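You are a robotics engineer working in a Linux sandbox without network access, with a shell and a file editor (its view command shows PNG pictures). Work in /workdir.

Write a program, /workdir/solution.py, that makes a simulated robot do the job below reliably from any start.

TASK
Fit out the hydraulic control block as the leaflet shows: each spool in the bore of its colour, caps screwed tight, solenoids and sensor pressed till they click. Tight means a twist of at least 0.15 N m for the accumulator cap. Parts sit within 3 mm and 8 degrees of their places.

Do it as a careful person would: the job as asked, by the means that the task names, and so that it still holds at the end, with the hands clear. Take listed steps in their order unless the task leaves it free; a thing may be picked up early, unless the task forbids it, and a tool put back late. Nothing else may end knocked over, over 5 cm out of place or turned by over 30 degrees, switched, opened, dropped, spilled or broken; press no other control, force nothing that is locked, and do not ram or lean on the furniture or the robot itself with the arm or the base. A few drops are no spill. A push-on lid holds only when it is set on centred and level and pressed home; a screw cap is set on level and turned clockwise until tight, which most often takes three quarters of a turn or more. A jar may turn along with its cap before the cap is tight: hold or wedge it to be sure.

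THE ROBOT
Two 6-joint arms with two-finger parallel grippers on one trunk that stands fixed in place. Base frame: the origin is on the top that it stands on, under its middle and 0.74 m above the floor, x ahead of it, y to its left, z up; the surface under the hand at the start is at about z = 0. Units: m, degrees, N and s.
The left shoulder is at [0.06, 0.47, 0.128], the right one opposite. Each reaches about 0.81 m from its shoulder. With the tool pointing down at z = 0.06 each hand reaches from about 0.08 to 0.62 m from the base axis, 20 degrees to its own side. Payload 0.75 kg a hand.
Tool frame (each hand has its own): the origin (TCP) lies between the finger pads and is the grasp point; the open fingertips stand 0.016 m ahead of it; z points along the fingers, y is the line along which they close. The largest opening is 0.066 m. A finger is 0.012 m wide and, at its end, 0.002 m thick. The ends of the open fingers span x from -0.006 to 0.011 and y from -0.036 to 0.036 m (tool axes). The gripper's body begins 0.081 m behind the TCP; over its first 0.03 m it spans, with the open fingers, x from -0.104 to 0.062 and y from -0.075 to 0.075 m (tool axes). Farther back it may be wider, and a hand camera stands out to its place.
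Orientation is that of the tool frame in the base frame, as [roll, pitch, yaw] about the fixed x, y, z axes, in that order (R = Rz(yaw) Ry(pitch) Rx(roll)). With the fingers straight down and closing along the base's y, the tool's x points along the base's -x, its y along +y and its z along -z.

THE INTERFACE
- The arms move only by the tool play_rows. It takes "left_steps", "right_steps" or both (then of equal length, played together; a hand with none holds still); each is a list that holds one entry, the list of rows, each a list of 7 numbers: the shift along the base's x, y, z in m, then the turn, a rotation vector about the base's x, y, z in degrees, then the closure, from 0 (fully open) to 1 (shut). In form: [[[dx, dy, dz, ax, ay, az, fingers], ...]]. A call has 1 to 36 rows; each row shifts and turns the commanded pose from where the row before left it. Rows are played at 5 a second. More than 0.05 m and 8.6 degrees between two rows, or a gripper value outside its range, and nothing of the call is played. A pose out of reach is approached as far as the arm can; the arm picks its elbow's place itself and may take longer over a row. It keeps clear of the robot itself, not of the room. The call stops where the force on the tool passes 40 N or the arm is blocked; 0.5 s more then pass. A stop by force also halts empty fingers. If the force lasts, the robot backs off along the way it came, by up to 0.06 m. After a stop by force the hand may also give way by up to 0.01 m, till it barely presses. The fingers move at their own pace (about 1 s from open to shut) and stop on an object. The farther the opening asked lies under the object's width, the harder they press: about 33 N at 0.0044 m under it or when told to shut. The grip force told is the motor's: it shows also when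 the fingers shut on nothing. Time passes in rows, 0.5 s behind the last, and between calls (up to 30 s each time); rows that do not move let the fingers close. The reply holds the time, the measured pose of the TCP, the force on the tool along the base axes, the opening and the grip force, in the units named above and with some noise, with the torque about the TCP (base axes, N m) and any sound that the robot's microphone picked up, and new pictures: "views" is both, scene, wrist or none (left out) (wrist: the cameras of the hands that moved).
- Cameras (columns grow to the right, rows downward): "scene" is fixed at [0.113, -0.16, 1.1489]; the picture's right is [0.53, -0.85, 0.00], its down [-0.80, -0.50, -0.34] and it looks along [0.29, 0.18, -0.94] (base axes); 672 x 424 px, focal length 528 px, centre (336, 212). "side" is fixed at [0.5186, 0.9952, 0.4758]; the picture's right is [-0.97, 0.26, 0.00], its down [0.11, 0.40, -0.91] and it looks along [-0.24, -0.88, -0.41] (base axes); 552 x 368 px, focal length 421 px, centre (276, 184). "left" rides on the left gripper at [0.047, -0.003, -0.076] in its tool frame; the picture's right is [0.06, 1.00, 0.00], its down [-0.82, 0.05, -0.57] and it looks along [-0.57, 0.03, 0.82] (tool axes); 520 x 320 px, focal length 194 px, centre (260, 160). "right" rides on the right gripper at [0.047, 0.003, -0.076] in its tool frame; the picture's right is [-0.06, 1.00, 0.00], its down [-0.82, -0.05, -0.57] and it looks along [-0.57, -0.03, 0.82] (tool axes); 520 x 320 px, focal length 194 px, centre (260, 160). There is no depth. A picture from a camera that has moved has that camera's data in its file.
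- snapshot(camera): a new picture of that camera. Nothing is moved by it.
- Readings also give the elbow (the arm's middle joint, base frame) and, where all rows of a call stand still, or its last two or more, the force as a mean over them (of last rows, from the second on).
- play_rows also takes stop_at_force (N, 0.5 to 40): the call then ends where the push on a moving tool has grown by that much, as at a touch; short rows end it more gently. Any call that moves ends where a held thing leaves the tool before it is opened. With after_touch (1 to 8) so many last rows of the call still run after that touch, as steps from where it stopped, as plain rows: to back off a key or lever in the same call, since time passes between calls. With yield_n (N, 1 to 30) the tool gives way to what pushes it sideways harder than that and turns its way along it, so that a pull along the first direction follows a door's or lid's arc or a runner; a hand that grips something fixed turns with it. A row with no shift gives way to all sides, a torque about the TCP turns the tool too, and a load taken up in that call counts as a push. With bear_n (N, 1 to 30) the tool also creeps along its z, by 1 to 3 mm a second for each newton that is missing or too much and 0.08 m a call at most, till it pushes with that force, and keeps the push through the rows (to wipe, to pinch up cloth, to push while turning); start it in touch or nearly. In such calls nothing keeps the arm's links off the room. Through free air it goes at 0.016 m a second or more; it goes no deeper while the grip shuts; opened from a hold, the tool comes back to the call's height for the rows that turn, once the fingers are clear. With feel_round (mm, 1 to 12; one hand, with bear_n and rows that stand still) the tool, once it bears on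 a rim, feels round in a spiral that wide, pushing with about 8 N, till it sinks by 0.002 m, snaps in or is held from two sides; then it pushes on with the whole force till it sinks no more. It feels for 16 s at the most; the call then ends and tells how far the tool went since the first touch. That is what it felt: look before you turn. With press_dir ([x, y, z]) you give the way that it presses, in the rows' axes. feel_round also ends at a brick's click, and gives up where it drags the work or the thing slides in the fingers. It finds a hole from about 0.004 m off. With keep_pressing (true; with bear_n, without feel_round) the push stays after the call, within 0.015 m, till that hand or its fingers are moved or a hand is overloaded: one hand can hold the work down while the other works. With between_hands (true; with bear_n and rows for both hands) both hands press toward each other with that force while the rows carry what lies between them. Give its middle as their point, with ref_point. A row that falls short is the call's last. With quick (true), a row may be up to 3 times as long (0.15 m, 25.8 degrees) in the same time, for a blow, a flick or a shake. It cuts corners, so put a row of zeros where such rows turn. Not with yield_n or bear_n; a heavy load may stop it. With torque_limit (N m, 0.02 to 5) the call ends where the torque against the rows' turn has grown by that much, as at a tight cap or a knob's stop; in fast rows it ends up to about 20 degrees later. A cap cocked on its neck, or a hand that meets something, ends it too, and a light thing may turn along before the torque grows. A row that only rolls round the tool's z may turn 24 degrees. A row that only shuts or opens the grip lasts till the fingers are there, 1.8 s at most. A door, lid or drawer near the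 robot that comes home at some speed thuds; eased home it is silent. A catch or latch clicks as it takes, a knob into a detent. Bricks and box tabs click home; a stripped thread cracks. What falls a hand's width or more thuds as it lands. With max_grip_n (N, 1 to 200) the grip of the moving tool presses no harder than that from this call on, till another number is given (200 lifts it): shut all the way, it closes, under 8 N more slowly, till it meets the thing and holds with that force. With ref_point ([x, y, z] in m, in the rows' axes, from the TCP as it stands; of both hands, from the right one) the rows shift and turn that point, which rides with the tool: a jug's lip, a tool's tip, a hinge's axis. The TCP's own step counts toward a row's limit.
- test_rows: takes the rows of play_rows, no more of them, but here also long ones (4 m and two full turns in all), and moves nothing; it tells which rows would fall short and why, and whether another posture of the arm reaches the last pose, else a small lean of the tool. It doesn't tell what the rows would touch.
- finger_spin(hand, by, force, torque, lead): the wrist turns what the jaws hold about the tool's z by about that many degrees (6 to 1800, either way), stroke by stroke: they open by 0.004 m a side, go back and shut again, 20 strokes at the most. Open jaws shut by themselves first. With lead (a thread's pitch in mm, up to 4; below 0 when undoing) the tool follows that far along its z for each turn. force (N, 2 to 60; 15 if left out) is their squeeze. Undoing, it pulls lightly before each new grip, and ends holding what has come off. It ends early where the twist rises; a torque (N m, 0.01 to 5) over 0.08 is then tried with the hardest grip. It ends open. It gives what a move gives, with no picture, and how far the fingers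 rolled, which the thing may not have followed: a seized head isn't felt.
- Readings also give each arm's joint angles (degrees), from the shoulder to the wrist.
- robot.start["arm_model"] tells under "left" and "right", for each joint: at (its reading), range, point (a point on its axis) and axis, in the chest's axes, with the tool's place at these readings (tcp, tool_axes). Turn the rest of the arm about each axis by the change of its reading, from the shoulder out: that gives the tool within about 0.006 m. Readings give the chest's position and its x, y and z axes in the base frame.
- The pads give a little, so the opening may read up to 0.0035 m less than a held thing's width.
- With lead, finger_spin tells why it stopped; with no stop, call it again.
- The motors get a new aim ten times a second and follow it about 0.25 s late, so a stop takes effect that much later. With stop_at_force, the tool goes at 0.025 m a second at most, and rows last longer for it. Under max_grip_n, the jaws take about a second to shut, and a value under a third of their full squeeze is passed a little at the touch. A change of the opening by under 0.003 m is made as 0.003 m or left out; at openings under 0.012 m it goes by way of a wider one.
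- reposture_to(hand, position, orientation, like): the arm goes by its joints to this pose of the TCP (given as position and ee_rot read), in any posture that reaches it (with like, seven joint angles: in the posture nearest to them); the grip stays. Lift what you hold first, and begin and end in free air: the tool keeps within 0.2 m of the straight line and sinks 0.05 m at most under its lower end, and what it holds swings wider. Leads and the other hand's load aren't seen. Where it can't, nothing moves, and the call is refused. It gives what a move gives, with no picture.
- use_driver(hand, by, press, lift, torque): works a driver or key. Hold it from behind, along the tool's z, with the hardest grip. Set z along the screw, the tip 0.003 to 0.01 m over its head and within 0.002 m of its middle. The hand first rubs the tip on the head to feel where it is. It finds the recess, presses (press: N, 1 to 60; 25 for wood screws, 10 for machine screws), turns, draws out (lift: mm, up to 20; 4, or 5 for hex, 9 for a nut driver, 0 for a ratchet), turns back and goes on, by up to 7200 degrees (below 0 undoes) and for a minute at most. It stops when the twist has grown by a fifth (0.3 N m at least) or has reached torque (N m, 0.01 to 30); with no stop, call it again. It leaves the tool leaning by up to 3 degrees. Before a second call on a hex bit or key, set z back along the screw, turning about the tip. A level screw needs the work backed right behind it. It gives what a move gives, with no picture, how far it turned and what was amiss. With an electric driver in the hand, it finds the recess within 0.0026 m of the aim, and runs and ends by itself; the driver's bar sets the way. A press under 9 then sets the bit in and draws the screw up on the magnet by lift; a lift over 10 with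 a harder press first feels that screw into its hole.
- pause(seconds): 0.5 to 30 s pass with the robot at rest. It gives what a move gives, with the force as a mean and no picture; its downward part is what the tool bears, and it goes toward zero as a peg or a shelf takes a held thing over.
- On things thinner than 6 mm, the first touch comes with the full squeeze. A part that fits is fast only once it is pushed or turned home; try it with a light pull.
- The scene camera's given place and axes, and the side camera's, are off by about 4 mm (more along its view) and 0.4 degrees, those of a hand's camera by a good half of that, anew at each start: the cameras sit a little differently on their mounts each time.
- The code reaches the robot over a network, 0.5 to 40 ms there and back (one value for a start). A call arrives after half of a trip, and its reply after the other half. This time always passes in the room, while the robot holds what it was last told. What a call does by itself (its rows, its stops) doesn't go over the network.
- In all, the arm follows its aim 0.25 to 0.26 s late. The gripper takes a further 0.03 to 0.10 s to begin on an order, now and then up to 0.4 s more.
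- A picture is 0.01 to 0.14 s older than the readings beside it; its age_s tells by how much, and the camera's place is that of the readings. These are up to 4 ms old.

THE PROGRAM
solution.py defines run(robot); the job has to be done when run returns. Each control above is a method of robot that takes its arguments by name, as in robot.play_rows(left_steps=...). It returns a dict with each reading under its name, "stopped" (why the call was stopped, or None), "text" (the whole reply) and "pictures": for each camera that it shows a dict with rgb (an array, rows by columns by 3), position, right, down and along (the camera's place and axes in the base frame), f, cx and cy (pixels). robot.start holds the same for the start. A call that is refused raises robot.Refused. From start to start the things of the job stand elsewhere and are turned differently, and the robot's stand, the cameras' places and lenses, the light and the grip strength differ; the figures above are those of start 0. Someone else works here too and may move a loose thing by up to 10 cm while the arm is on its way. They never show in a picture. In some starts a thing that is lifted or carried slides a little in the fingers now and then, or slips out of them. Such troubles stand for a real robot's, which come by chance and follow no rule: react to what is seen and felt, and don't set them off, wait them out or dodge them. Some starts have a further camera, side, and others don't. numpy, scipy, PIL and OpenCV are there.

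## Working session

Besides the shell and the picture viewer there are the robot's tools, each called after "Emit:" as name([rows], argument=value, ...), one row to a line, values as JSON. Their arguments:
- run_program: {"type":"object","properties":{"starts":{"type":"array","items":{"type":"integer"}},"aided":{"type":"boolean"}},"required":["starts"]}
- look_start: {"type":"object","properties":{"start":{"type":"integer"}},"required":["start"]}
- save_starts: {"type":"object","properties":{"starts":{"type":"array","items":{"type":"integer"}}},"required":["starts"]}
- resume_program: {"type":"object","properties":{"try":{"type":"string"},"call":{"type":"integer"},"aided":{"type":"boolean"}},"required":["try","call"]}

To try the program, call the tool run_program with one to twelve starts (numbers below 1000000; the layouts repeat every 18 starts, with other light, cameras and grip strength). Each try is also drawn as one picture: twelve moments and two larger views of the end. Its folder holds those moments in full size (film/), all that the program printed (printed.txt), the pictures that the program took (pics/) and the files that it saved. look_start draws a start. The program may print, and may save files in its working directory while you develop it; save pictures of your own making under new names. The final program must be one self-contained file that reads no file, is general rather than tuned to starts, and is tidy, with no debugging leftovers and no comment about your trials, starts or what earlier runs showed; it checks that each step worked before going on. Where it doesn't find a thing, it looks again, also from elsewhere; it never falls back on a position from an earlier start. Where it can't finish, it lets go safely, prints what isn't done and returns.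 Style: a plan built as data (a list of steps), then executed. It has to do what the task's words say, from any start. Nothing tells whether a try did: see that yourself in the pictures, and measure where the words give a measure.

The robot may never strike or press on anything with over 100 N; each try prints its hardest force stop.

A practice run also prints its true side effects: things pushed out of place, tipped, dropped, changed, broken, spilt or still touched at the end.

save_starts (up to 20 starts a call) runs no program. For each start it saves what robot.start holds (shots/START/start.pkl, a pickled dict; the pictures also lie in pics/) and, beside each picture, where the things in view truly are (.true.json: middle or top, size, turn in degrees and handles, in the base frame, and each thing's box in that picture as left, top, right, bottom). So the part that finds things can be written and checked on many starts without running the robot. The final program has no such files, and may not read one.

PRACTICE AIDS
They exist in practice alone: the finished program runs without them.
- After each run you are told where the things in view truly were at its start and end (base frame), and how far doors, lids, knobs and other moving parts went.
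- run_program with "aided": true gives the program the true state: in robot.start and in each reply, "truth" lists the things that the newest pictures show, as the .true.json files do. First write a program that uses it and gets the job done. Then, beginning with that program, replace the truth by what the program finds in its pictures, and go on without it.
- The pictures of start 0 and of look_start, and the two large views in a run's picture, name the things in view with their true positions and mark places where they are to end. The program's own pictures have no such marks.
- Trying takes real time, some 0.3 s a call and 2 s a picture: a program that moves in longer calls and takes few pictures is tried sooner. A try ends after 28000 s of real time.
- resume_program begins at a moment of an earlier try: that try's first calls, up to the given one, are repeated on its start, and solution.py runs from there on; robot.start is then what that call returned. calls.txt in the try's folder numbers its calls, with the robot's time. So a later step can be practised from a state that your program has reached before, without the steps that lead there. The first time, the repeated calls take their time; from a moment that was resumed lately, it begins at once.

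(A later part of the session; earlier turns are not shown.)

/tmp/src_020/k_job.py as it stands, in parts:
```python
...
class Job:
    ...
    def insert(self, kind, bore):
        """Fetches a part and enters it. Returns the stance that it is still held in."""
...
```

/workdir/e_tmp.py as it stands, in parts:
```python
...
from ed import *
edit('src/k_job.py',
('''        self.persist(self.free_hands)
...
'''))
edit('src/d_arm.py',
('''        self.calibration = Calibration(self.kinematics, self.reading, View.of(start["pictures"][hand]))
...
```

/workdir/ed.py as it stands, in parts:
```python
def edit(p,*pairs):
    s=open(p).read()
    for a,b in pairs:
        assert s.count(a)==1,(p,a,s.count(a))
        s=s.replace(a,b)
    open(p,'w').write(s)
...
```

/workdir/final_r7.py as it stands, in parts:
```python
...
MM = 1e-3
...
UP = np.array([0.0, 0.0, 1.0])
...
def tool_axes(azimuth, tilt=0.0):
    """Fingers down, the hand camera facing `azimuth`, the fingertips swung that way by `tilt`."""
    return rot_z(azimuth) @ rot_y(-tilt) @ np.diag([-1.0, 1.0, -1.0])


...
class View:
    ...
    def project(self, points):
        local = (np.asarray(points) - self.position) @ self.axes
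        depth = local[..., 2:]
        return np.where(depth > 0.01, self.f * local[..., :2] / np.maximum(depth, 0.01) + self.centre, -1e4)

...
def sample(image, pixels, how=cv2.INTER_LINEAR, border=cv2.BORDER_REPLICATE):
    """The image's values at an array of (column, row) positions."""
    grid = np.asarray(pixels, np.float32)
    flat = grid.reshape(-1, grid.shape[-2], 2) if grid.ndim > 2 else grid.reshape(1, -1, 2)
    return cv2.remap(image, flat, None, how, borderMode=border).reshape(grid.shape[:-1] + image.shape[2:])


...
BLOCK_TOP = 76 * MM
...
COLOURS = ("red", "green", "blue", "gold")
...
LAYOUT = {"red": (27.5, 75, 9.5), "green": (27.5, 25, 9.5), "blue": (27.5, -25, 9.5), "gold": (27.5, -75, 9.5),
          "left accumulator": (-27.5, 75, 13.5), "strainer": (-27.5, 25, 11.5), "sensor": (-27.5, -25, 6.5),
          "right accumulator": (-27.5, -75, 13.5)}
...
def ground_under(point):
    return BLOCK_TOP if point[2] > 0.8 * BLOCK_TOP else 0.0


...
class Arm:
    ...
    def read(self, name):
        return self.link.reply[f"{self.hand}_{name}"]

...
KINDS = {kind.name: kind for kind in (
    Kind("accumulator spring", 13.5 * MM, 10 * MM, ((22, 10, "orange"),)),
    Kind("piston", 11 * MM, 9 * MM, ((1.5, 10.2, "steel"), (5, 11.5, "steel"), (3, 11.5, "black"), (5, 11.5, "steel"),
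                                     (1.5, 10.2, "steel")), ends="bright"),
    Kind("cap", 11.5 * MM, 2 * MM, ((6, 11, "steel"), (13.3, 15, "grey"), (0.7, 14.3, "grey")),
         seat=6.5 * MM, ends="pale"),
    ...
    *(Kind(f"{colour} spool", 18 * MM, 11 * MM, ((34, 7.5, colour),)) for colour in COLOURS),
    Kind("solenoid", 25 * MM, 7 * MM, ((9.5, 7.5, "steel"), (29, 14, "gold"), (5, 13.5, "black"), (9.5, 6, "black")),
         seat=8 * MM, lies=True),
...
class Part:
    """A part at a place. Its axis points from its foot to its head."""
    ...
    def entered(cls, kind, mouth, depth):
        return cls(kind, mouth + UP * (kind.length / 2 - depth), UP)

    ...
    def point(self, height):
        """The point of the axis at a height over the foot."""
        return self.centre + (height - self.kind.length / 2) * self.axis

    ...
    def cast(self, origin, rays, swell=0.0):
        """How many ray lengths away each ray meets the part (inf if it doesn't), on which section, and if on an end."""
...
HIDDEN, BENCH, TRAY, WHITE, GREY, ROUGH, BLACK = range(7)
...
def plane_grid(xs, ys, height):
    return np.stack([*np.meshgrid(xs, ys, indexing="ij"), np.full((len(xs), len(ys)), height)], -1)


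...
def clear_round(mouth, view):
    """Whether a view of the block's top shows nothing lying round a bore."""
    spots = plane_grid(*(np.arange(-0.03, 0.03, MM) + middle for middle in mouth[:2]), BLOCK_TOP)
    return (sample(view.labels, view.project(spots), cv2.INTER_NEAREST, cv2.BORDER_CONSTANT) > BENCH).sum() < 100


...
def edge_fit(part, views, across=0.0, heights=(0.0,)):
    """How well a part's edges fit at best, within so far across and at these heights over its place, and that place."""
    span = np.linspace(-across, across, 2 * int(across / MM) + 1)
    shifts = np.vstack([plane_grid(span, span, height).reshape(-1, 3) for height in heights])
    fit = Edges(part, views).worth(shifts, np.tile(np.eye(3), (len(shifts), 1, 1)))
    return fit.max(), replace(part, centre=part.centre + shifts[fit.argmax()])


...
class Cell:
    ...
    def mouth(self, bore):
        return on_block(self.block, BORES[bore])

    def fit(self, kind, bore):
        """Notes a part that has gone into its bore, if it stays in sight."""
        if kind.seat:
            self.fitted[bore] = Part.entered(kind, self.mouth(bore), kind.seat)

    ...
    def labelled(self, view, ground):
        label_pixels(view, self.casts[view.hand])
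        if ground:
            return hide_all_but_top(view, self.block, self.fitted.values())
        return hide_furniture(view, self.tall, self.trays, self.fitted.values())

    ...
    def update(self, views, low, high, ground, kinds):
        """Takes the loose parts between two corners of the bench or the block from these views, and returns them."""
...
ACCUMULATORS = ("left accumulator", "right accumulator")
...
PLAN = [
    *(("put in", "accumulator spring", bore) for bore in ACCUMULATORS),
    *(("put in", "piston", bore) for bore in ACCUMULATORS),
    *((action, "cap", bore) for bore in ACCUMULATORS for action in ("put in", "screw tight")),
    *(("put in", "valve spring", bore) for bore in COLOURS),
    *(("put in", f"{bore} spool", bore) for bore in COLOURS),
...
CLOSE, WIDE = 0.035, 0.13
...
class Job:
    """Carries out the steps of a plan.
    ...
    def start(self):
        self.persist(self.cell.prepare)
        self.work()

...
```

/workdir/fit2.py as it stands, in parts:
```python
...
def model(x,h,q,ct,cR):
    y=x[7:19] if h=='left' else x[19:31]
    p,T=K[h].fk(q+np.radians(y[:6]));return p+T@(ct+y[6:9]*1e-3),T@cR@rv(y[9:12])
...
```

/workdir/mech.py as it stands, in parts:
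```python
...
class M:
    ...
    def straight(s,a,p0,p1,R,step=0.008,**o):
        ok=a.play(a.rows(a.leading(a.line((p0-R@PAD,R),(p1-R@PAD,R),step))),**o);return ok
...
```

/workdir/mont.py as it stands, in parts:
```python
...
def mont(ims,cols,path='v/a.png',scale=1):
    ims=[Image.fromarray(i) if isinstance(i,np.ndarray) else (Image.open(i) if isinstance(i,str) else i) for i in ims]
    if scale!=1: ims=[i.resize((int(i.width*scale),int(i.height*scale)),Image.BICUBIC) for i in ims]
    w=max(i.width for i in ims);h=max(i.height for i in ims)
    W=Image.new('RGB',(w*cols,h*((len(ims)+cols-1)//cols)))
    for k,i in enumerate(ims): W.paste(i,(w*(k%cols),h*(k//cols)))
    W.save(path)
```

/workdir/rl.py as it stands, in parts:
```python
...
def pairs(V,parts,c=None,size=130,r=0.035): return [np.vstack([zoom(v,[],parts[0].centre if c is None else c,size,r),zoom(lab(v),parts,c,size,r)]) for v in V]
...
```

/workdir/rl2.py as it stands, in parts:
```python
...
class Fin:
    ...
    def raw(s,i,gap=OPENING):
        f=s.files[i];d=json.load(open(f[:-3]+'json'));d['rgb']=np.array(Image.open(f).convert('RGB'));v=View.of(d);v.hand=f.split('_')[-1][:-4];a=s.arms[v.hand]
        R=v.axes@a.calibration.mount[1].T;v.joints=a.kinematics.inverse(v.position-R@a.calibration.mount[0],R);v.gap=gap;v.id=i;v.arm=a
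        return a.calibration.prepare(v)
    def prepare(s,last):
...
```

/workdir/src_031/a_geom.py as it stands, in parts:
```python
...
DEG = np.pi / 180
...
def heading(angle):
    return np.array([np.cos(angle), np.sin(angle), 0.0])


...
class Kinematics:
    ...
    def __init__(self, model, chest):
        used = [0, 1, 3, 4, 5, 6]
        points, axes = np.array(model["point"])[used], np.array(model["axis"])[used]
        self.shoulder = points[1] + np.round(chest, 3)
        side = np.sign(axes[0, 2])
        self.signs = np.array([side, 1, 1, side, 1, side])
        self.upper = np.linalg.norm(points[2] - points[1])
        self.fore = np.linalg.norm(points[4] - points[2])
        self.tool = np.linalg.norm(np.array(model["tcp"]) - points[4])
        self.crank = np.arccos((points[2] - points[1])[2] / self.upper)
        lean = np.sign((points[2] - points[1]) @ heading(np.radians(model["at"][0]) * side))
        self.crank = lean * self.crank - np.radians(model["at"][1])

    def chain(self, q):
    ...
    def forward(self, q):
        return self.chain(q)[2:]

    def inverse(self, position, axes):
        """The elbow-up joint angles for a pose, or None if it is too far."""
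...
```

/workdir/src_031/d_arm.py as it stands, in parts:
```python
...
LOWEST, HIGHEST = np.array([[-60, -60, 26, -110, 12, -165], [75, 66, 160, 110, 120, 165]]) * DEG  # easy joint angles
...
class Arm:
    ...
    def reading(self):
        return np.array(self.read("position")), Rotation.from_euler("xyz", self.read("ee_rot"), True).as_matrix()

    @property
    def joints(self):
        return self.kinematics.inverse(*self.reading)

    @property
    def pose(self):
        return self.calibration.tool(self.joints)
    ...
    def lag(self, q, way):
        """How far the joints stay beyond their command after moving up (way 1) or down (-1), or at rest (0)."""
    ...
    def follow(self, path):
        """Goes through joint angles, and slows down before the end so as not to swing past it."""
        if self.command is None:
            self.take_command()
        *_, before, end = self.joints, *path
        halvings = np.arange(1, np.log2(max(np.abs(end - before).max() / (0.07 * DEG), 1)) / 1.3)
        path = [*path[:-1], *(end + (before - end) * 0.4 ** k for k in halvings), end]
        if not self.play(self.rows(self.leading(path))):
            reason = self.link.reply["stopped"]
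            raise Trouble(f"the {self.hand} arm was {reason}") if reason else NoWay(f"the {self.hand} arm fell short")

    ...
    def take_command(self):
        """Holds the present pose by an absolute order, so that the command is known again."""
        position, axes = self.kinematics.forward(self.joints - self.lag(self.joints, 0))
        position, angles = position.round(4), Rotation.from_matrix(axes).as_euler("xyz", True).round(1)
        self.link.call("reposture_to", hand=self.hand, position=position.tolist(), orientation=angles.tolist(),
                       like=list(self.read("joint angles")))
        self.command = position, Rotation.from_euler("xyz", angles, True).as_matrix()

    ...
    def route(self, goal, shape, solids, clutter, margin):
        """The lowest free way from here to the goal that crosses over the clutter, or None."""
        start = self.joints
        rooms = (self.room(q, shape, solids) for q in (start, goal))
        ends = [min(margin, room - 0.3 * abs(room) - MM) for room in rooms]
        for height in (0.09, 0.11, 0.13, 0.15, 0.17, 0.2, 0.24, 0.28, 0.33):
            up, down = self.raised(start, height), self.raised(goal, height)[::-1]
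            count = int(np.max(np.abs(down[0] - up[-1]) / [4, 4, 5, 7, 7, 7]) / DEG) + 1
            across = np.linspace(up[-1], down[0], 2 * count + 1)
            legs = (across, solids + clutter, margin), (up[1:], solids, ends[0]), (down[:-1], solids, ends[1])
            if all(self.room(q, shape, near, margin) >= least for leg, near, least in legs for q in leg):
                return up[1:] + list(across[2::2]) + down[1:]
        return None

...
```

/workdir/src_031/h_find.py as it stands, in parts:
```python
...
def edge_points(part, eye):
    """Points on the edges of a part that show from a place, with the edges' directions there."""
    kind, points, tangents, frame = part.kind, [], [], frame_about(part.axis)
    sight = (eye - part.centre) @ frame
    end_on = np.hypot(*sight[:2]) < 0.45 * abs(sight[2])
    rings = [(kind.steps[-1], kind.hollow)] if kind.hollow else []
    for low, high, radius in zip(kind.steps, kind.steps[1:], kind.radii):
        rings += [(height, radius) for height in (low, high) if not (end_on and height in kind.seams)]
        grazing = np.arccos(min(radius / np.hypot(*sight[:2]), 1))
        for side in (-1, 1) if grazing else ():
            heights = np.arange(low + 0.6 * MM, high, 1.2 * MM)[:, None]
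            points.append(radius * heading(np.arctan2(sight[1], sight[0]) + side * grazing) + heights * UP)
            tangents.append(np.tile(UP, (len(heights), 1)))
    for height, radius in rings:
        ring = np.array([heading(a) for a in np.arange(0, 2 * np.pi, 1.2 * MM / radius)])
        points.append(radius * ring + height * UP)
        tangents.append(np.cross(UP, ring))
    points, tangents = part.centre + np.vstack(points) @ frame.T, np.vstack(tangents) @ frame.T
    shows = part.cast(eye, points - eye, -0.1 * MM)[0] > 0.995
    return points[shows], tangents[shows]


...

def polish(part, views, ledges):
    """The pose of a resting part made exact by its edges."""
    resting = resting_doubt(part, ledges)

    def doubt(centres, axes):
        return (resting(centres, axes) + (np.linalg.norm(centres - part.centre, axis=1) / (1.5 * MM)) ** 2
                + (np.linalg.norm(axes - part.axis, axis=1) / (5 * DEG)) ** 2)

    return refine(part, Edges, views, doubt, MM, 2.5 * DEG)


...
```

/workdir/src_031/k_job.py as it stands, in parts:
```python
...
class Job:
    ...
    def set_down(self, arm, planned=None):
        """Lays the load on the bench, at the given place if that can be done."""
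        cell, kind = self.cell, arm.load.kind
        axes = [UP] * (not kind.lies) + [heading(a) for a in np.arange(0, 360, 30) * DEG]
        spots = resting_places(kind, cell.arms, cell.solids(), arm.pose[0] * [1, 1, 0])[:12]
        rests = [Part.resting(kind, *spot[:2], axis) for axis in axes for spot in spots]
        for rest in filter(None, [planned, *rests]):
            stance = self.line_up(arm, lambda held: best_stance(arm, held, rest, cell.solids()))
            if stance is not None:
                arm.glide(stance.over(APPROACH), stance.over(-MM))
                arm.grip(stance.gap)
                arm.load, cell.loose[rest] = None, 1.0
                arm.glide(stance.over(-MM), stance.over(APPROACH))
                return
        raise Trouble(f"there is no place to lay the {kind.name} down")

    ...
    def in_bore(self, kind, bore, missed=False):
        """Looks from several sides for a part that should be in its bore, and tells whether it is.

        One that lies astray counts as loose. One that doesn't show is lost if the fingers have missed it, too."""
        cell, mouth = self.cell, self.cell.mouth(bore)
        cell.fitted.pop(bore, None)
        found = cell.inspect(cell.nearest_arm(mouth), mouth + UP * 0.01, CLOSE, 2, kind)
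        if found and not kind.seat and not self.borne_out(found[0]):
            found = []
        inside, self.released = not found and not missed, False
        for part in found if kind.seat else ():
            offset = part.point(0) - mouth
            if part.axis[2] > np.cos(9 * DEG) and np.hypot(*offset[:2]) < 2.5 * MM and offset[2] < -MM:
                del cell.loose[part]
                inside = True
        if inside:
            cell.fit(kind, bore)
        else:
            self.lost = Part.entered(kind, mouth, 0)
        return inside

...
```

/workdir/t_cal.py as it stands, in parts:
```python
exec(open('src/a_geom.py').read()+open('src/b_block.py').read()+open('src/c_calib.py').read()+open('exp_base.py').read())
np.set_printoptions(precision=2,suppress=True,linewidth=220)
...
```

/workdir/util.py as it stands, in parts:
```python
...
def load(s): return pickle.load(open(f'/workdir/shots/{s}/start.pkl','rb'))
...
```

View /workdir/v/a.png

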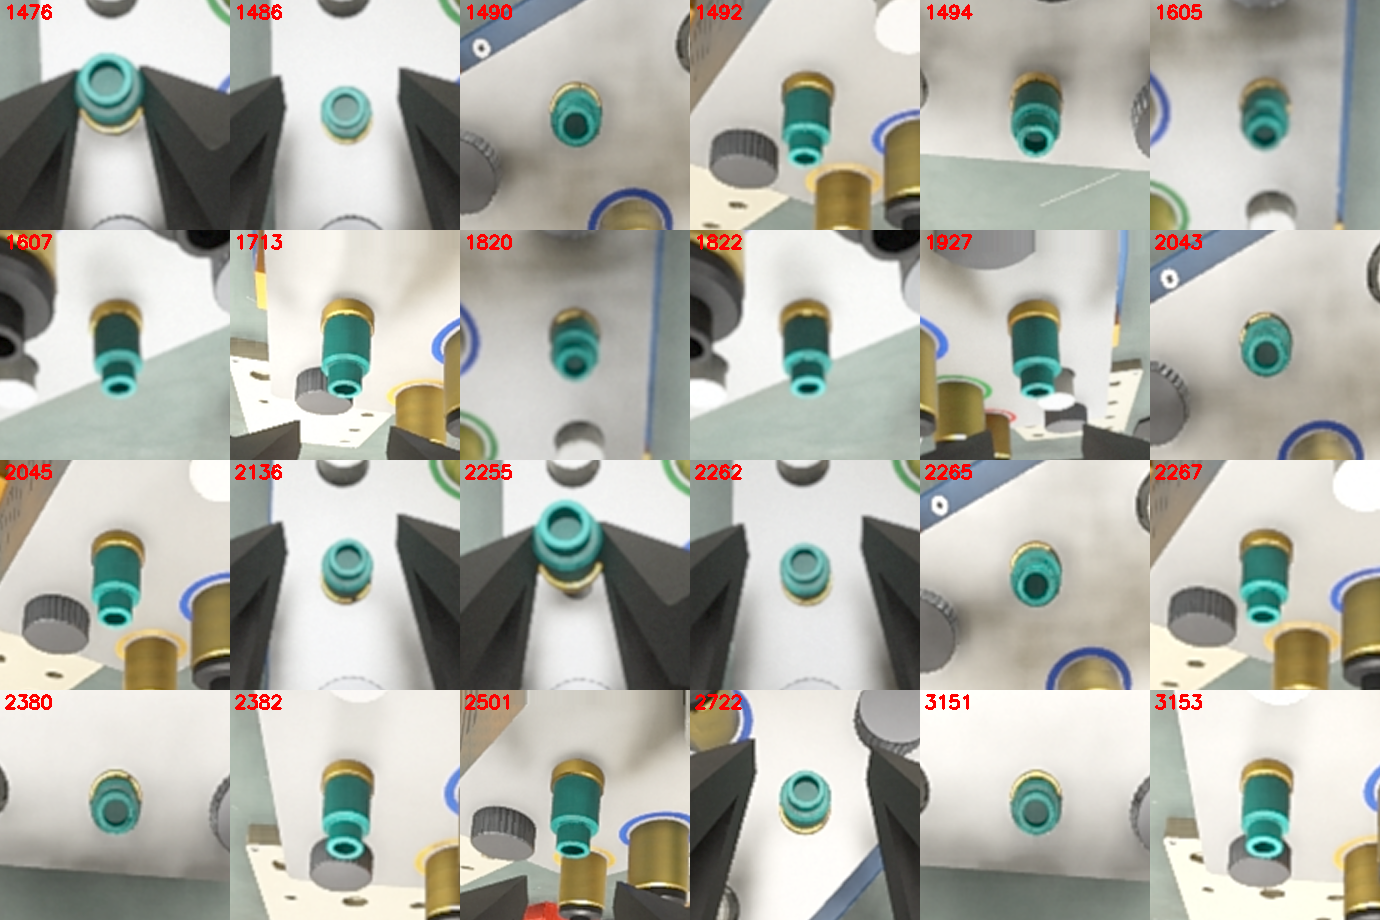

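```bash
cd /workdir; sed -n 1,236p src/h_find.py; cat src/g_bench.py
```

```text
# ---------------------------------------------------------------- finding parts

# How much each label speaks for a surface of a colour.
MATCH = {
    "red": dict(red=1, orange=0.3, grey=0.2, rough=0.2, black=0.3),
    "orange": dict(orange=1, red=0.3, gold=0.3, grey=0.3, rough=0.4, black=0.6, bench=-0.6),
    "gold": dict(gold=1, orange=0.5, white=0.3, grey=0.3, rough=0.2, black=0.3),
    "green": dict(green=1, teal=0.2, grey=0.2, rough=0.2, black=0.3),
    "teal": dict(teal=1, green=0.2, grey=0.2, rough=0.2, black=0.3),
    "blue": dict(blue=1, grey=0.2, rough=0.2, black=0.3),
    "wire": dict(white=0, grey=0.4, rough=1, black=0.7, bench=-0.4),
    "steel": dict(white=0.3, grey=0.8, rough=0.8, black=0.9, bench=-0.2),
    "bright": dict(white=1, grey=0.8, rough=0.4),
    "mesh": dict(white=0.3, grey=0.7, rough=1, black=1, bench=-0.5),
    "white": dict(white=1, grey=0.9, rough=-0.2, black=-0.6),
    "grey": dict(white=0, grey=1, rough=0.5, black=0.9),
    "pale": dict(white=0.75, grey=1, rough=0.5, black=0.9),
    "black": dict(grey=0.6, rough=0.5, black=1, bench=-0.8),
    "glare": dict.fromkeys(LABELS[WHITE:], 0.8)}
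MATCH = {colour: np.float32([row.get(label, {"hidden": 0, "bench": -1}.get(label, -0.3)) for label in LABELS])
         for colour, row in MATCH.items()}


def hide_furniture(view, tall, trays, fitted=()):
    """Leaves labels only where loose parts can show; the trays count as bench."""
    labels, on_tray = view.labels, covered(view, [replace(tray, half=tray.half + 2 * MM) for tray in trays])
    labels[on_tray & (labels == WHITE)] = HIDDEN
    labels[on_tray & (labels == TRAY)] = BENCH
    labels[labels == TRAY] = GREY
    labels[covered(view, [replace(solid, half=solid.half + MM) for solid in tall])] = HIDDEN
    for part in fitted:
        hide_part(view, part)
    return view


def hide_all_but_top(view, block, fitted):
    """Leaves labels only for what lies on the block.

    That shows by its edges, as the top is smooth but for its bores and rings."""
    for part in fitted:
        hide_part(view, part)
    rows, columns = view.labels.shape
    spots = view.on_plane(np.stack(np.meshgrid(np.arange(columns), np.arange(rows)), -1), BLOCK_TOP)
    local = (spots - [*block[:2], 0]) @ rot_z(block[2])
    top = (np.abs(local[..., :2]) < BLOCK_HALF - 2.5 * MM).all(-1) & (view.labels != HIDDEN)
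    plain = top & (clearance(~view.free) > 4)
    for name, (*_, mouth) in LAYOUT.items():
        radius = np.linalg.norm(local - BORES[name], axis=-1)
        plain &= (radius > mouth * MM + 0.5 * MM) & ((np.abs(radius - RING_RADIUS) > 2.5 * MM) | (name not in COLOURS))
    plain = clearance(~plain) > 2.5
    image = cv2.GaussianBlur(np.log(view.rgb.astype(np.float32) + 25), (0, 0), 0.8)
    slope = np.hypot(*np.gradient(image, axis=(0, 1))).max(-1)
    edges = plain & (slope > max(0.035, 4.5 * np.median(np.r_[slope[plain], 0])))
    edges &= cv2.blur(edges.astype(np.float32), (7, 7)) > 0.2
    reach = 20 * MM * view.f / np.maximum((spots - view.position) @ view.axes[:, 2], 0.05)
    thing = clearance(clearance(edges) > reach) > reach
    thing = top & (clearance(clearance(~thing) > reach / 6) <= reach / 6)
    view.labels = np.where(thing, np.where(view.labels < WHITE, GREY, view.labels), plain * BENCH).astype(np.uint8)
    return view


class Template:
    """Points of a part and of a rim around it, with what the labels of some views count for there."""

    def __init__(self, part, views, fineness=11):
        self.part, self.probes, kind = part, [], part.kind
        step = np.sqrt(2 * kind.radius * kind.length) / fineness
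        count = int((np.hypot(kind.length / 2, kind.radius) + 5 * MM) / step)
        square = plane_grid(*[np.arange(-count, count + 1) * step] * 2, 0).reshape(-1, 3) @ rot_z(0.5)
        sides = np.array([MATCH[section[2]] for section in kind.sections])
        ends = sides if kind.ends is None else np.array([MATCH[kind.ends]] * len(sides))
        if abs(part.axis[2]) < 0.5:
            sides, ends = np.maximum(sides, ends), sides
        around = -np.maximum(np.maximum(sides, ends).max(0), 0) ** 2
        shares = np.array([min(1, 0.2 / np.linalg.norm(part.centre - view.position)) ** 2 for view in views])
        for view, share in zip(views, shares / shares.sum()):
            sight = part.centre - view.position
            rays = sight + square @ frame_about(unit(sight)).T
            far, section, on_end = part.cast(view.position, rays)
            inner, outer = (part.cast(view.position, rays, swell)[0] for swell in (1 * MM, 4 * MM))
            face, rim = np.isfinite(far), np.isfinite(outer) & ~np.isfinite(inner)
            points = np.vstack([rays[face] * far[face, None],
                                rays[rim] * (outer[rim, None] + 4 * MM / np.linalg.norm(sight))])
            worth = np.vstack([np.where(on_end[face, None], ends[section[face]], sides[section[face]]),
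                               np.tile(around * 0.7 * face.sum() / max(rim.sum(), 1), (rim.sum(), 1))])
            self.probes.append((view, points - sight, worth, face.sum(), share * (step / MM) ** 2))
        self.area = sum(faces * weight for *_, faces, weight in self.probes)

    def scores(self, shifts, turns=None):
        """For each shift, with its turn about the middle: the area that fits, and the area that isn't hidden."""
        fitting, showing = 0.0, 0.0
        for view, points, worth, faces, weight in self.probes:
            points = points if turns is None else points @ turns.transpose(0, 2, 1)
            pixels = view.project(points + (self.part.centre + shifts)[:, None])
            labels = sample(view.labels, pixels, cv2.INTER_NEAREST, cv2.BORDER_CONSTANT)
            fitting += weight * worth[np.arange(len(worth)), labels].sum(1)
            showing += weight * (labels[:, :faces] != HIDDEN).sum(1)
        return fitting, showing

    def score(self):
        fitting, showing = self.scores(np.zeros((1, 3)))
        return fitting[0], fitting[0] / (showing[0] + 0.1 * self.area)

    def worth(self, shifts, turns):
        return 60 * self.scores(shifts, turns)[0] / self.area


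def still_there(part, view):
    """Whether a view shows the part at its place. Its ends may glare in any colour."""
    looks = (replace(part, kind=replace(part.kind, ends=ends)) for ends in (None, "glare"))
    return any(Template(look, [view]).score()[1] > 0.2 for look in looks)


def clear_round(mouth, view):
    """Whether a view of the block's top shows nothing lying round a bore."""
    spots = plane_grid(*(np.arange(-0.03, 0.03, MM) + middle for middle in mouth[:2]), BLOCK_TOP)
    return (sample(view.labels, view.project(spots), cv2.INTER_NEAREST, cv2.BORDER_CONSTANT) > BENCH).sum() < 100


def refine(part, model, views, doubt, shift, turn):
    """The pose near the part's own at which its model fits the views best. `doubt` prices unlikely centres and axes."""
    rng = np.random.default_rng(0)
    spread = np.diag(np.array([shift, shift, shift, turn, turn, turn]) ** 2)
    for number in range(9):
        if number % 3 == 0:
            template, mean = model(part, views), np.zeros(6)
        tries = rng.multivariate_normal(mean, spread, 160, method="eigh")
        turns = Rotation.from_rotvec(np.cross(template.part.axis, tries[:, 3:])).as_matrix()
        price = doubt(template.part.centre + tries[:, :3], turns @ template.part.axis)
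        value = template.worth(tries[:, :3], turns) - price
        best = tries[np.argsort(-value)[:24]]
        spread = 0.7 * (best - mean).T @ (best - mean) / len(best) + 0.2 * spread
        mean = best.mean(0)
        part = Part(part.kind, template.part.centre + mean[:3],
                    from_rotvec(np.cross(template.part.axis, mean[3:])) @ template.part.axis)
    return part


def surprise(miss, usual):
    """The price of a miss, which grows only slowly once it is far more than usual."""
    return 1.5 * np.log1p((miss / usual) ** 2)


def beside(part, ledge):
    """How far beside a ledge the middle of a part is, as a share of the part's own reach."""
    return ledge.distance(part.centre * [1, 1, 0]) / np.hypot(part.kind.length / 2, part.kind.radius)


def resting_doubt(part, ledges):
    """Parts touch the ground and stand or lie flat, unless a ledge bears them or they are partly in a bore."""
    ground, tops = ground_under(part.centre), [2 * ledge.half[2] for ledge in ledges if beside(part, ledge) < 1]
    low, high = (-0.7 * part.kind.length, 0) if ground else (0, max(tops, default=0))

    def doubt(centres, axes):
        gap, rise = centres[:, 2] - part.depth(axes[:, 2]) - ground, np.arcsin(np.clip(np.abs(axes[:, 2]), 0, 1))
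        slant = np.minimum(rise, np.pi / 2 - rise)
        if ground or tops:
            return surprise(gap, 2 * MM) + 0.5 * surprise(slant, 4 * DEG) + ((gap - gap.clip(low, high)) / MM) ** 2
        return (gap / (1.5 * MM)) ** 2 + (slant / (3 * DEG)) ** 2

    return doubt


def best_views(views, point, most=5):
    """The nearest views that show a point, from unlike directions."""
    star = point + np.vstack([np.zeros(3), np.eye(3), -np.eye(3)]) * 8 * MM
    shown = {view: (sample(view.labels, view.project(star), cv2.INTER_NEAREST, cv2.BORDER_CONSTANT) != HIDDEN).mean()
             for view in views}
    chosen, usable = [], [view for view in views if shown[view] > 0.4]
    for view in sorted(usable, key=lambda view: np.linalg.norm(view.position - point) / shown[view]):
        if all(unit(view.position - point) @ unit(other.position - point) < np.cos(10 * DEG) for other in chosen):
            chosen.append(view)
    return chosen[:most]


def sightings(views, low, high, ground):
    """The points just over the ground where the views agree that a small thing is, with the labels that show there."""
    points = plane_grid(*(np.arange(a - 0.05, b + 0.05, 2 * MM) for a, b in zip(low, high)), ground + 10 * MM)
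    votes = cv2.GaussianBlur(label_votes(views, points), (0, 0), 1.5)
    share = votes[..., WHITE:].sum(-1) / (votes.sum(-1) + 0.1)
    fullness = cv2.GaussianBlur(share, (0, 0), 2)
    no_bench = cv2.morphologyEx(np.uint8(votes[..., BENCH] < 0.4 * votes.sum(-1)), cv2.MORPH_OPEN, np.ones((35, 35)))
    peaks = (share > 0.45) & (fullness == cv2.dilate(fullness, np.ones((9, 9)))) & ((no_bench == 0) | (ground > 0))
    peaks &= ((points[..., :2] > low) & (points[..., :2] < high)).all(-1)
    return list(zip(points[peaks], cv2.blur(votes, (7, 7))[peaks]))


def guesses(kind, point, views, ledges):
    """The best fits of a kind near a point, standing and lying."""
    span = np.linspace(-1, 1, 9) * max(9 * MM, 0.35 * kind.length)
    shifts = plane_grid(span, span, 0).reshape(-1, 3)

    def placed(axis):
        part = Part.resting(kind, *point[:2], axis, ground_under(point))
        fitting, showing = Template(part, views, 7).scores(shifts)
        best = fitting.argmax()
        return fitting[best], fitting[best] / (showing[best] + 1), replace(part, centre=part.centre + shifts[best])

    fits = [max(map(placed, axes), key=lambda fit: fit[0]) for axes in kind.resting_axes]
    return [refine(part, Template, views, resting_doubt(part, ledges), 2 * MM, 8 * DEG)
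            for fitting, share, part in fits if share > 0.15 and fitting > 0.75 * max(fit[0] for fit in fits)]


def likelihood(part):
    """Parts that can stand mostly stand upright."""
    return 1.15 if part.axis[2] > 0.95 and not part.kind.lies else 1.0


def hide_part(view, part):
    view.labels[covered(view, [replace(solid, half=solid.half + MM) for solid in part.solids()])] = HIDDEN


def best_parts(views, spots, ledges, kinds):
    """The parts that fit these sightings, each with the share of it that fits. They are hidden in the views.

    Rival fits at one place are weighed by their colours and by their edges."""
    weights = {}
    for point, votes in spots:
        near = best_views(views, point)
        for kind in kinds if near else ():
            match = np.max([MATCH[colour] for colour in kind.colours], 0)
            if match[WHITE:] @ votes[WHITE:] > 0.4 * votes[WHITE:].sum():
                for part in guesses(kind, point, near, ledges):
                    weights[Template(part, near)] = likelihood(part) * edge_fit(part, near, 2 * MM)[0]
    found = {}
    while weights:
        scores = {template: template.score() for template in weights}
        best = max(weights, key=lambda template: weights[template] * scores[template][0] * max(scores[template][1], 0))
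        del weights[best]
        if scores[best][1] > 0.25:
            part = which_way(best.part, best_views(views, best.part.centre), ledges)
            found[part] = scores[best][1]
            for view in views:
                hide_part(view, part)


# ---------------------------------------------------------------- the furniture

TRAY_HALF = np.array([87, 115]) * MM
TRAY_TOPS = {1: 12 * MM, -1: 17 * MM}  # to the left and to the right of the block


def plane_grid(xs, ys, height):
    return np.stack([*np.meshgrid(xs, ys, indexing="ij"), np.full((len(xs), len(ys)), height)], -1)


def label_votes(views, points):
    """For each point of a grid, how strongly the views show each label there. Near views count more."""
    votes = np.zeros((points[..., 0].size, len(LABELS)), np.float32)
    for view in views:
        labels = sample(view.labels, view.project(points), cv2.INTER_NEAREST, cv2.BORDER_CONSTANT)
        votes[np.arange(len(votes)), labels.ravel()] += 0.25 ** 2 / ((points - view.position) ** 2).sum(-1).ravel()
    votes[:, HIDDEN] = 0.02
    return votes.reshape(*points.shape[:-1], -1)


def patches(mask, width, points):
    """The grid points of each patch of the mask that is at least so many cells wide, the largest first."""
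    wide = cv2.morphologyEx(mask.astype(np.uint8), cv2.MORPH_OPEN, np.ones((width, width)))
    count, index = cv2.connectedComponents(wide)
    return sorted((points[index == i] for i in range(1, count)), key=len, reverse=True)


def leaflet_solid(x, y, yaw, width):
    """The leaflet, which leans back from the middle of its lower edge."""
    axes, half = rot_z(yaw) @ rot_y(30 * DEG), np.array([0.04, width / 2, 0.16])
    return Solid(np.array([x, y, 0]) + axes @ (half * [1, 0, 1]), axes, half)


def find_trays(views, block):
    """The two trays, which lie square beside the block."""
    step, trays = 1.5 * MM, []
    for side, top in TRAY_TOPS.items():
        points = on_block(block, plane_grid(np.arange(-0.2, 0.2, step), side * np.arange(0.1, 0.52, step), top))
        votes = label_votes(views, points)
        share = (votes[..., TRAY] - votes[..., BENCH]) / votes.sum(-1)
        fit = cv2.blur(share, tuple(np.round(2 * TRAY_HALF[::-1] / step).astype(int) | 1))
        if fit.max() > 0.3:
            trays.append(Solid.standing(*points.reshape(-1, 3)[fit.argmax(), :2], block[2], TRAY_HALF, top))
    return trays


def find_backdrop(views, block):
    """The leaflet with the wall behind it, and the bins, as far as they show."""
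    points = plane_grid(np.arange(0.1, 0.42, 3 * MM) + block[0], np.arange(-0.75, 0.75, 3 * MM), 0)
    votes = label_votes(views, points)
    votes[..., BENCH] *= 3
    labels, solids = votes.argmax(-1), []
    for patch in patches(labels > BLACK, 14, points):
        low, high = patch.min(0) - 0.01, patch.max(0) + 0.01
        solids.append(Solid.standing(*(low + high)[:2] / 2, 0, (high - low)[:2] / 2, 0.085))
    behind_block = (np.abs(points[..., 1] - block[1]) < 0.42) & (points[..., 0] < block[0] + 0.35)
    for patch in patches((labels > BENCH) & (labels <= BLACK) & behind_block, 14, points)[:1]:
        ys = np.unique(patch[:, 1])
        front = np.array([patch[patch[:, 1] == y, 0].min() for y in ys])
        half = len(ys) // 2
        slope = np.median((front[-half:] - front[:half]) / (ys[-half:] - ys[:half]))
        x = np.median(front - slope * (ys - ys.mean()))
        solids += [leaflet_solid(x - 2 * MM, ys.mean(), -np.arctan(slope), np.ptp(ys) + 0.02),
                   Solid.standing(x + 0.3, 0, 0, (0.1, 1), 0.6)]
    return solids


def block_solids(block):
    """The block, the clamps and the plate of its fixture."""
    return [Solid.standing(*block, BLOCK_HALF, BLOCK_TOP), Solid.standing(*block, BLOCK_HALF + 11 * MM, 28 * MM),
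            Solid.standing(*block, BLOCK_HALF + (15 * MM, 17 * MM), 10 * MM)]


def robot_solids(shoulders):
    """The trunk and the feet of the arms."""
    solids = [Solid.standing(0, 0, 0, (0.05, 0.05), 0.05, 0.05), Solid.standing(0, 0, 0, (0.03, 0.03), 1.0, 0.03)]
    for x, y, _ in shoulders:
        solids += [Solid.standing(x, y, 0, (0.112, 0.112), 0.02, 0.1),
                   Solid.standing(x, y, 0, (0.07, 0.07), 0.16, 0.07)]
    return solids
```

```bash
cd /workdir; cat > /tmp/a.py <<'E'
exec(open('rl2.py').read())
f=Fin('031',95)
f.prepare(149);c=f.c
m=c.mouth('sensor');print(m*1e3);K=KINDS['sensor']
c.loose={}
for b in COLOURS: c.fit(KINDS['solenoid'],b)
for b in ACCUMULATORS: c.fit(KINDS['cap'],b)
c.fit(KINDS['strainer'],'strainer')
ims=[]
c.fit(K,'sensor')
for i in (1486,2262):
    v=c.labelled(f.raw(i,K.width+13*MM),BLOCK_TOP)
    spots = plane_grid(*(np.arange(-0.03, 0.03, MM) + middle for middle in m[:2]), BLOCK_TOP)
    print(i,clear_round(m,v),(sample(v.labels, v.project(spots), cv2.INTER_NEAREST, cv2.BORDER_CONSTANT) > BENCH).sum())
    ims+=pairs([v],[c.fitted['sensor']],m,330,0.06)
del c.fitted['sensor']
for I in ((1490,1492,1494),(2265,2267,2269)):
    c.loose={};V=[f.raw(i) for i in I];p=m+UP*0.01
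    found=c.update(V,p[:2]-CLOSE,p[:2]+CLOSE,BLOCK_TOP,[K])
    for q in found: print((q.point(0)-m)*1e3,q.axis)
    print('seated',edge_fit(Part.entered(K,m,K.seat),V,2*MM,np.arange(-2,15)*MM)[0],(edge_fit(Part.entered(K,m,K.seat),V,2*MM,np.arange(-2,15)*MM)[1].point(0)-m)*1e3)
    ims+=pairs(V[1:2],found,m,330,0.05)
mont(ims,4)
E
time python3 /tmp/a.py
```

```text
[253.88  23.83  76.  ]
1486 True 98
2262 True 0
   found sensor [255.  19.  87.] z0.19 s0.26
   on top [(array([254.2,  24.6,  96.2]), array([ 0.03, -0.04, -1.  ]), 33)] []
[-0.34  1.65 40.65] [ 0.03 -0.04 -1.  ]
seated 37.146915 [  0.   0. -13.]
   found sensor [254.  24.  84.] z1.00 s0.66
   on top [(array([253.9,  23.2,  94.6]), array([ 0.02,  0.02, -1.  ]), 33)] []
[-0.49 -1.03 39.1 ] [ 0.02  0.02 -1.  ]
seated 40.67652 [  0.   0. -13.]
real	0m8.785s
user	0m8.564s
sys	0m0.556s
```

View /workdir/v/a.png

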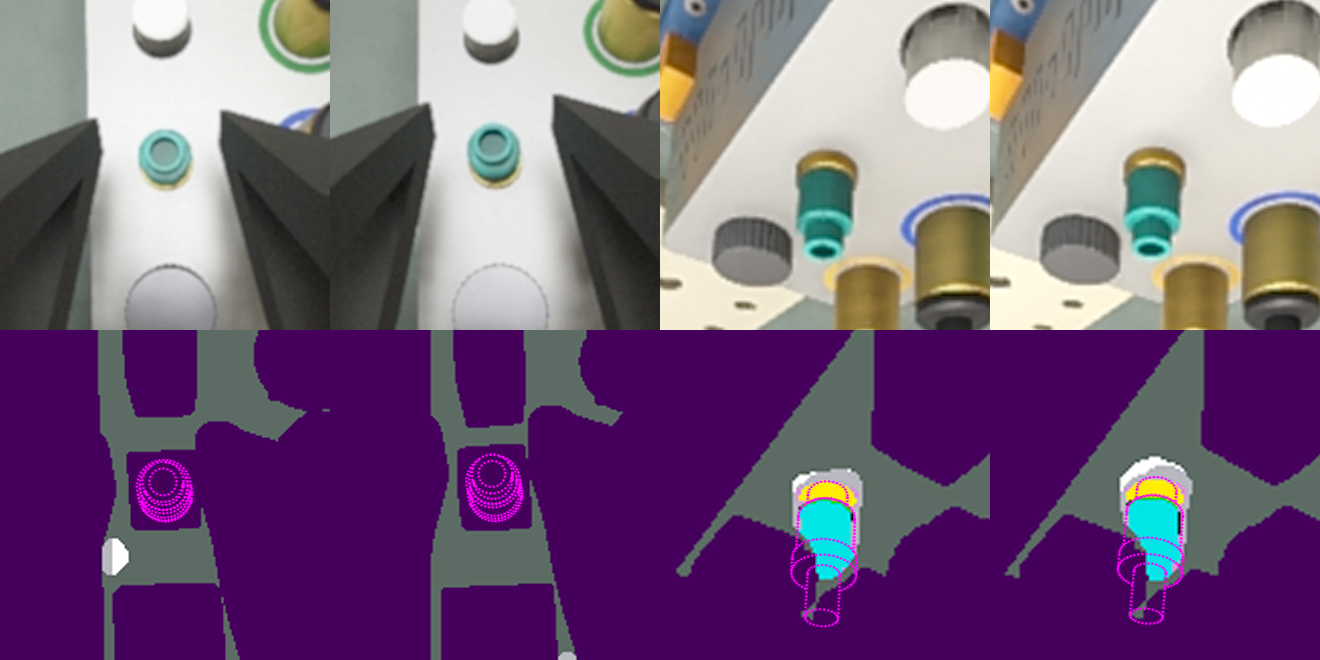

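```bash
cd /workdir; python3 - <<'E'
import pickle,glob
o=[]
for f in glob.glob('shots/*/start.pkl'):
    s=pickle.load(open(f,'rb'));n=int(f.split('/')[1]);o.append((n%18,n,s['left_joint angles'][3],s['right_joint angles'][3],s['left_position'],s['right_position']))
for x in sorted(o): print(x)
E
```

```text
(0, 0, 80.4, 68.7, [0.3061, 0.179, 0.2473], [0.3249, -0.1404, 0.2468])
(1, 1, 68.9, 76.7, [0.3251, 0.1411, 0.2459], [0.3129, -0.1659, 0.2468])
(2, 2, 68.5, 82.1, [0.3254, 0.1397, 0.2461], [0.3026, -0.1844, 0.2466])
(2, 56, 46.1, 77.7, [0.3445, 0.0831, 0.2456], [0.3113, -0.169, 0.2464])
(3, 3, 89.1, 41.9, [0.3308, 0.2568, 0.2474], [0.2848, -0.0556, 0.2695])
(3, 93, 77.0, 15.3, [0.3003, 0.2922, 0.3385], [0.2897, -0.0112, 0.2468])
(4, 4, 70.9, 46.8, [0.3222, 0.1476, 0.2472], [0.3442, -0.0843, 0.2453])
(4, 58, 72.2, 52.7, [0.3201, 0.1517, 0.2466], [0.274, -0.096, 0.293])
(5, 5, 80.8, 34.2, [0.2811, 0.216, 0.293], [0.3489, -0.0633, 0.2452])
(5, 59, 79.8, 42.3, [0.3416, 0.2418, 0.2715], [0.3464, -0.0758, 0.2453])
(5, 95, 85.0, 16.4, [0.3615, 0.2687, 0.247], [0.2883, -0.0369, 0.2805])
(6, 6, 86.4, 63.6, [0.3384, 0.2468, 0.247], [0.331, -0.1245, 0.2465])
(7, 7, 87.1, 99.0, [0.2541, 0.3327, 0.342], [0.3958, -0.47, 0.2047])
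(7, 61, 85.3, 99.0, [0.3733, 0.4232, 0.2919], [0.3959, -0.4701, 0.2047])
(8, 8, 79.7, 53.0, [0.3076, 0.1758, 0.2468], [0.2806, -0.0756, 0.2666])
(9, 9, 41.0, 83.1, [0.3468, 0.0732, 0.2456], [0.3466, -0.2354, 0.2472])
(9, 63, 63.2, 71.5, [0.332, 0.1247, 0.2463], [0.3061, -0.1797, 0.2861])
(9, 99, 45.1, 82.0, [0.2815, 0.0721, 0.2837], [0.3032, -0.184, 0.247])
(10, 10, 85.7, 99.0, [0.3599, 0.3673, 0.2903], [0.3961, -0.4702, 0.2047])
(11, 11, 83.6, 30.6, [0.3904, 0.3073, 0.2465], [0.2897, -0.0215, 0.2448])
(11, 101, 78.0, 23.8, [0.2979, 0.1924, 0.2755], [0.2873, -0.045, 0.2874])
(12, 12, 66.5, 59.8, [0.3182, 0.1565, 0.2773], [0.335, -0.1145, 0.2458])
(13, 13, 77.1, 48.1, [0.3122, 0.168, 0.2477], [0.3434, -0.0868, 0.2446])
(14, 14, 70.9, 80.0, [0.3224, 0.148, 0.247], [0.3534, -0.224, 0.2469])
(15, 15, 36.9, 80.3, [0.3483, 0.0663, 0.2449], [0.3529, -0.2254, 0.2472])
(16, 16, 59.8, 62.8, [0.3354, 0.1155, 0.2454], [0.3185, -0.1565, 0.29])
(17, 17, 67.4, 74.9, [0.327, 0.1368, 0.2463], [0.3159, -0.16, 0.2468])
```

```bash
cd /workdir; python3 - <<'E'
from ed import *
edit('src/a_geom.py',('''        self.crank = np.arccos((points[2] - points[1])[2] / self.upper)
        lean = np.sign((points[2] - points[1]) @ heading(np.radians(model["at"][0]) * side))
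        self.crank = lean * self.crank - np.radians(model["at"][1])
''','''        outward = (points[2] - points[1]) @ heading(np.radians(model["at"][0]) * side)
        self.crank = np.arctan2(outward, (points[2] - points[1])[2]) - np.radians(model["at"][1])
'''))
edit('src/d_arm.py',('''    def joints(self):
        return self.kinematics.inverse(*self.reading)
''','''    def joints(self):
        """The tool's reading gives them more finely than their own do, unless the arm is nearly straight."""
        coarse = np.radians(np.delete(self.read("joint angles"), 2))
        return coarse if coarse[2] < LOWEST[2] - 3 * DEG else self.kinematics.inverse(*self.reading)
'''),
('''        if self.command is None:
            self.take_command()
        *_, before''','''        self.take_command()
        *_, before'''),
('''        if self.command is None:
            self.take_command()
        command, above''','''        self.take_command()
        command, above'''),
('''        """Holds the present pose by an absolute order, so that the command is known again."""
        position, axes = self.kinematics.forward(self.joints - self.lag(self.joints, 0))
''','''        """Where the command is unknown, holds the pose by an absolute order. A straight arm is bent a little."""
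        if self.command is not None:
            return
        q = self.joints - self.lag(self.joints, 0)
        q += max(LOWEST[2] - q[2], 0) * np.array([0, -0.47, 1, 0, -0.53, 0])
        position, axes = self.kinematics.forward(q)
'''),
('''like=list(self.read("joint angles")))''','''like=np.insert(q / DEG, 2, 0).round(1).tolist())'''),
('''        start = self.joints
        rooms =''','''        self.take_command()
        start = self.joints
        rooms ='''))
E
python3 build.py --final; cat > /tmp/a.py <<'E'
exec(open('rl2.py').read())
for n in (93,95,101,0,7,11,56):
    st=pickle.load(open(f'shots/{n}/start.pkl','rb'))
    class R: start=st;Refused=KeyError
    j=Job(R,PLAN)
    for a in j.cell.arms:
        own=np.radians(np.delete(a.read('joint angles'),2));q=a.kinematics.inverse(*a.reading)
        q2=a.joints-a.lag(a.joints,0);q2+=max(LOWEST[2]-q2[2],0)*np.array([0,-.47,1,0,-.53,0])
        print(n,a.hand,'crank %.2f'%(a.kinematics.crank/DEG),(a.kinematics.forward(own)[0]-a.reading[0])*1e3,None if q is None else (q-own)/DEG,(a.kinematics.forward(q2)[0]-a.reading[0])*1e3)
E
python3 /tmp/a.py
```

```text
93 left crank 11.24 [-0.22 -0.09  0.13] [-0.05 -0.01  0.04  0.01 -0.07  0.02] [-1.66  1.24  5.88]
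93 right crank 11.23 [-0.22  0.14  0.09] [ 0.01 -0.53  1.06 -0.1  -0.58  0.  ] [-2.58 -4.54 10.11]
95 left crank 11.23 [ 0.3   0.03 -0.11] [ 0.03 -0.03  0.02  0.    0.03  0.03] [-0.64  0.43  8.24]
95 right crank 11.22 [-0.   -0.09 -0.6 ] [ 0.03 -0.03 -0.09 -0.07 -0.03  0.09] [-2.64 -5.09  8.3 ]
101 left crank 11.23 [-0.31 -0.05 -0.03] [-0.05  0.04 -0.06  0.01  0.03  0.03] [-0.97  1.14  8.33]
101 right crank 11.23 [ 0.49 -0.17 -0.48] [ 0.07  0.01 -0.13 -0.01  0.07  0.06] [-2.13 -3.99 11.73]
0 left crank 11.23 [0.06 0.25 0.01] [ 0.03 -0.06  0.07  0.01 -0.14  0.12] [-0.61  0.73  8.97]
0 right crank 11.23 [ 0.04 -0.16 -0.01] [ 0.05 -0.04  0.05 -0.06 -0.09  0.06] [-0.88 -1.08 10.76]
7 left crank 11.23 [ 0.16  0.16 -0.42] [ 0.03 -0.09 -0.01  0.02 -0.08  0.1 ] [-1.09  0.78  4.21]
7 right crank 11.22 [ 0.27 -0.35  0.23] [ 0.06 -0.05  0.1  -0.   -0.05  0.07] [ 0.42 -0.    7.26]
11 left crank 11.23 [-0.15 -0.13 -0.01] [-0.06 -0.05  0.06  0.05 -0.11  0.04] [-0.73  0.36  8.47]
11 right crank 11.22 [-0.18  0.01 -0.26] [ 0.    0.02 -0.09 -0.06  0.03  0.08] [-1.16 -2.26 14.71]
56 left crank 11.23 [-0.18 -0.15  0.07] [-0.05 -0.03  0.07  0.05 -0.06  0.06] [-1.26  1.71 13.52]
56 right crank 11.24 [ 0.08 -0.36  0.12] [ 0.04  0.1  -0.11 -0.    0.09  0.04] [-0.67 -0.81  9.43]
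```

```bash
cd /workdir; python3 - <<'E'
from ed import *
edit('src/h_find.py',('''    shows = part.cast(eye, points - eye, -0.1 * MM)[0] > 0.995
    return points[shows], tangents[shows]
''','''    sunk = (points[:, 2] < BLOCK_TOP - MM) & (ground_under(part.centre) > 0)
    shows = (part.cast(eye, points - eye, -0.1 * MM)[0] > 0.995) & ~sunk
    return points[shows], tangents[shows]
'''),
('''def polish(part, views, ledges):''','''def stands_in(mouth, part, views):
    """Whether a part that was found on the block is in this bore: by its pose, or as its edges fit better there."""
    offset = part.point(0) - mouth
    if part.axis[2] > np.cos(9 * DEG) and np.hypot(*offset[:2]) < 2.5 * MM and offset[2] < -MM:
        return True
    rivals = (Part.entered(part.kind, mouth, depth) for depth in np.arange(2 * MM, part.kind.seat + MM, MM))
    return max(edge_fit(rival, views, 2 * MM)[0] for rival in rivals) > edge_fit(part, views)[0]


def polish(part, views, ledges):'''))
edit('src/k_job.py',('''        for part in found if kind.seat else ():
            offset = part.point(0) - mouth
            if part.axis[2] > np.cos(9 * DEG) and np.hypot(*offset[:2]) < 2.5 * MM and offset[2] < -MM:
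                del cell.loose[part]
                inside = True
''','''        if found and kind.seat and stands_in(mouth, found[0], cell.close_ups):
            del cell.loose[found[0]]
            inside = True
'''),
('''        """Lays the load on the bench, at the given place if that can be done."""
        cell, kind = self.cell, arm.load.kind
        axes = [UP] * (not kind.lies) + [heading(a) for a in np.arange(0, 360, 30) * DEG]
''','''        """Lays the load on the bench, at the given place if that can be done, and at worst just as it is held."""
        cell, kind, as_held = self.cell, arm.load.kind, tool_axes(0) @ arm.load.axis
        axes = [UP] * (not kind.lies) + [heading(a) for a in np.arange(0, 360, 30) * DEG] + [as_held]
'''))
E
python3 build.py; grep -l "on top \[(" runs/0{2,3}*/printed.txt | head -50; grep -h "on top \[(" runs/0{24,25,26,30}*/printed.txt | cut -c1-260 | head -60
```

```text
(no output)
```

```bash
cd /workdir; cat so.sh; ls runs | tr '\n' ' '; ls runs/030_start78; grep -c "on top" runs/0[123]*/*.txt | grep -v ":0" | head -80
```

```text
#!/bin/bash
# so.sh RUN [from] [to]
awk -v a=${2:-0} -v b=${3:-99999} '($1 ~ /^[0-9]+$/) && $1>=a && $1<=b' runs/$1*/out.txt | sed "s/np.float64//g; s/array//g; s/  */ /g; s/; the commanded pose is now the measured one.*//" | cut -c1-${W:-260}
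002_start0 003_start0 004_start0 004_start10 004_start13 004_start16 004_start5 004_start7 005_start7 006_start0 007_start0 008_start0 009_start1 009_start10 009_start13 009_start16 009_start4 009_start5 009_start7 009_start9 010_start0 011_start1 012_start0 013_start0 014_start0 015_start0 016_start0 017_start0 018_start0 019_start0 020_start0 021_start0 022_start0 022_start1 022_start2 022_start3 022_start4 022_start5 022_start6 022_start7 023_start0 024_start0 024_start10 024_start11 024_start12 024_start13 024_start14 024_start15 024_start16 024_start17 024_start2 024_start8 024_start9 025_start18 025_start19 025_start20 025_start21 025_start22 025_start23 025_start24 025_start25 025_start26 025_start30 025_start32 025_start35 026_start36 026_start37 026_start41 026_start43 026_start44 026_start45 026_start46 026_start47 026_start49 026_start50 026_start51 026_start52 027_start54 027_start56 027_start57 027_start58 027_start59 027_start60 027_start61 027_start63 027_start64 027_start66 027_start70 027_start71 029_start61 030_start73 030_start74 030_start75 030_start76 030_start77 030_start78 030_start79 030_start80 030_start83 030_start84 030_start85 030_start89 031_start100 031_start101 031_start90 031_start91 031_start92 031_start93 031_start94 031_start95 031_start96 031_start97 031_start98 031_start99 calls.txt
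film
film.png
log.pkl
out.txt
pics
printed.txt
solution.py
states.pkl
runs/024_start0/out.txt:8
runs/024_start10/out.txt:4
runs/024_start11/out.txt:5
runs/024_start12/out.txt:6
runs/024_start13/out.txt:2
runs/024_start15/out.txt:4
runs/024_start16/out.txt:7
runs/024_start17/out.txt:3
runs/024_start2/out.txt:3
runs/024_start8/out.txt:2
runs/024_start9/out.txt:5
runs/025_start20/out.txt:2
runs/025_start22/out.txt:3
runs/025_start24/out.txt:2
runs/025_start25/out.txt:12
runs/025_start32/out.txt:2
runs/026_start36/out.txt:2
runs/026_start50/out.txt:2
runs/030_start74/out.txt:1
runs/030_start84/out.txt:2
runs/030_start85/out.txt:1
```

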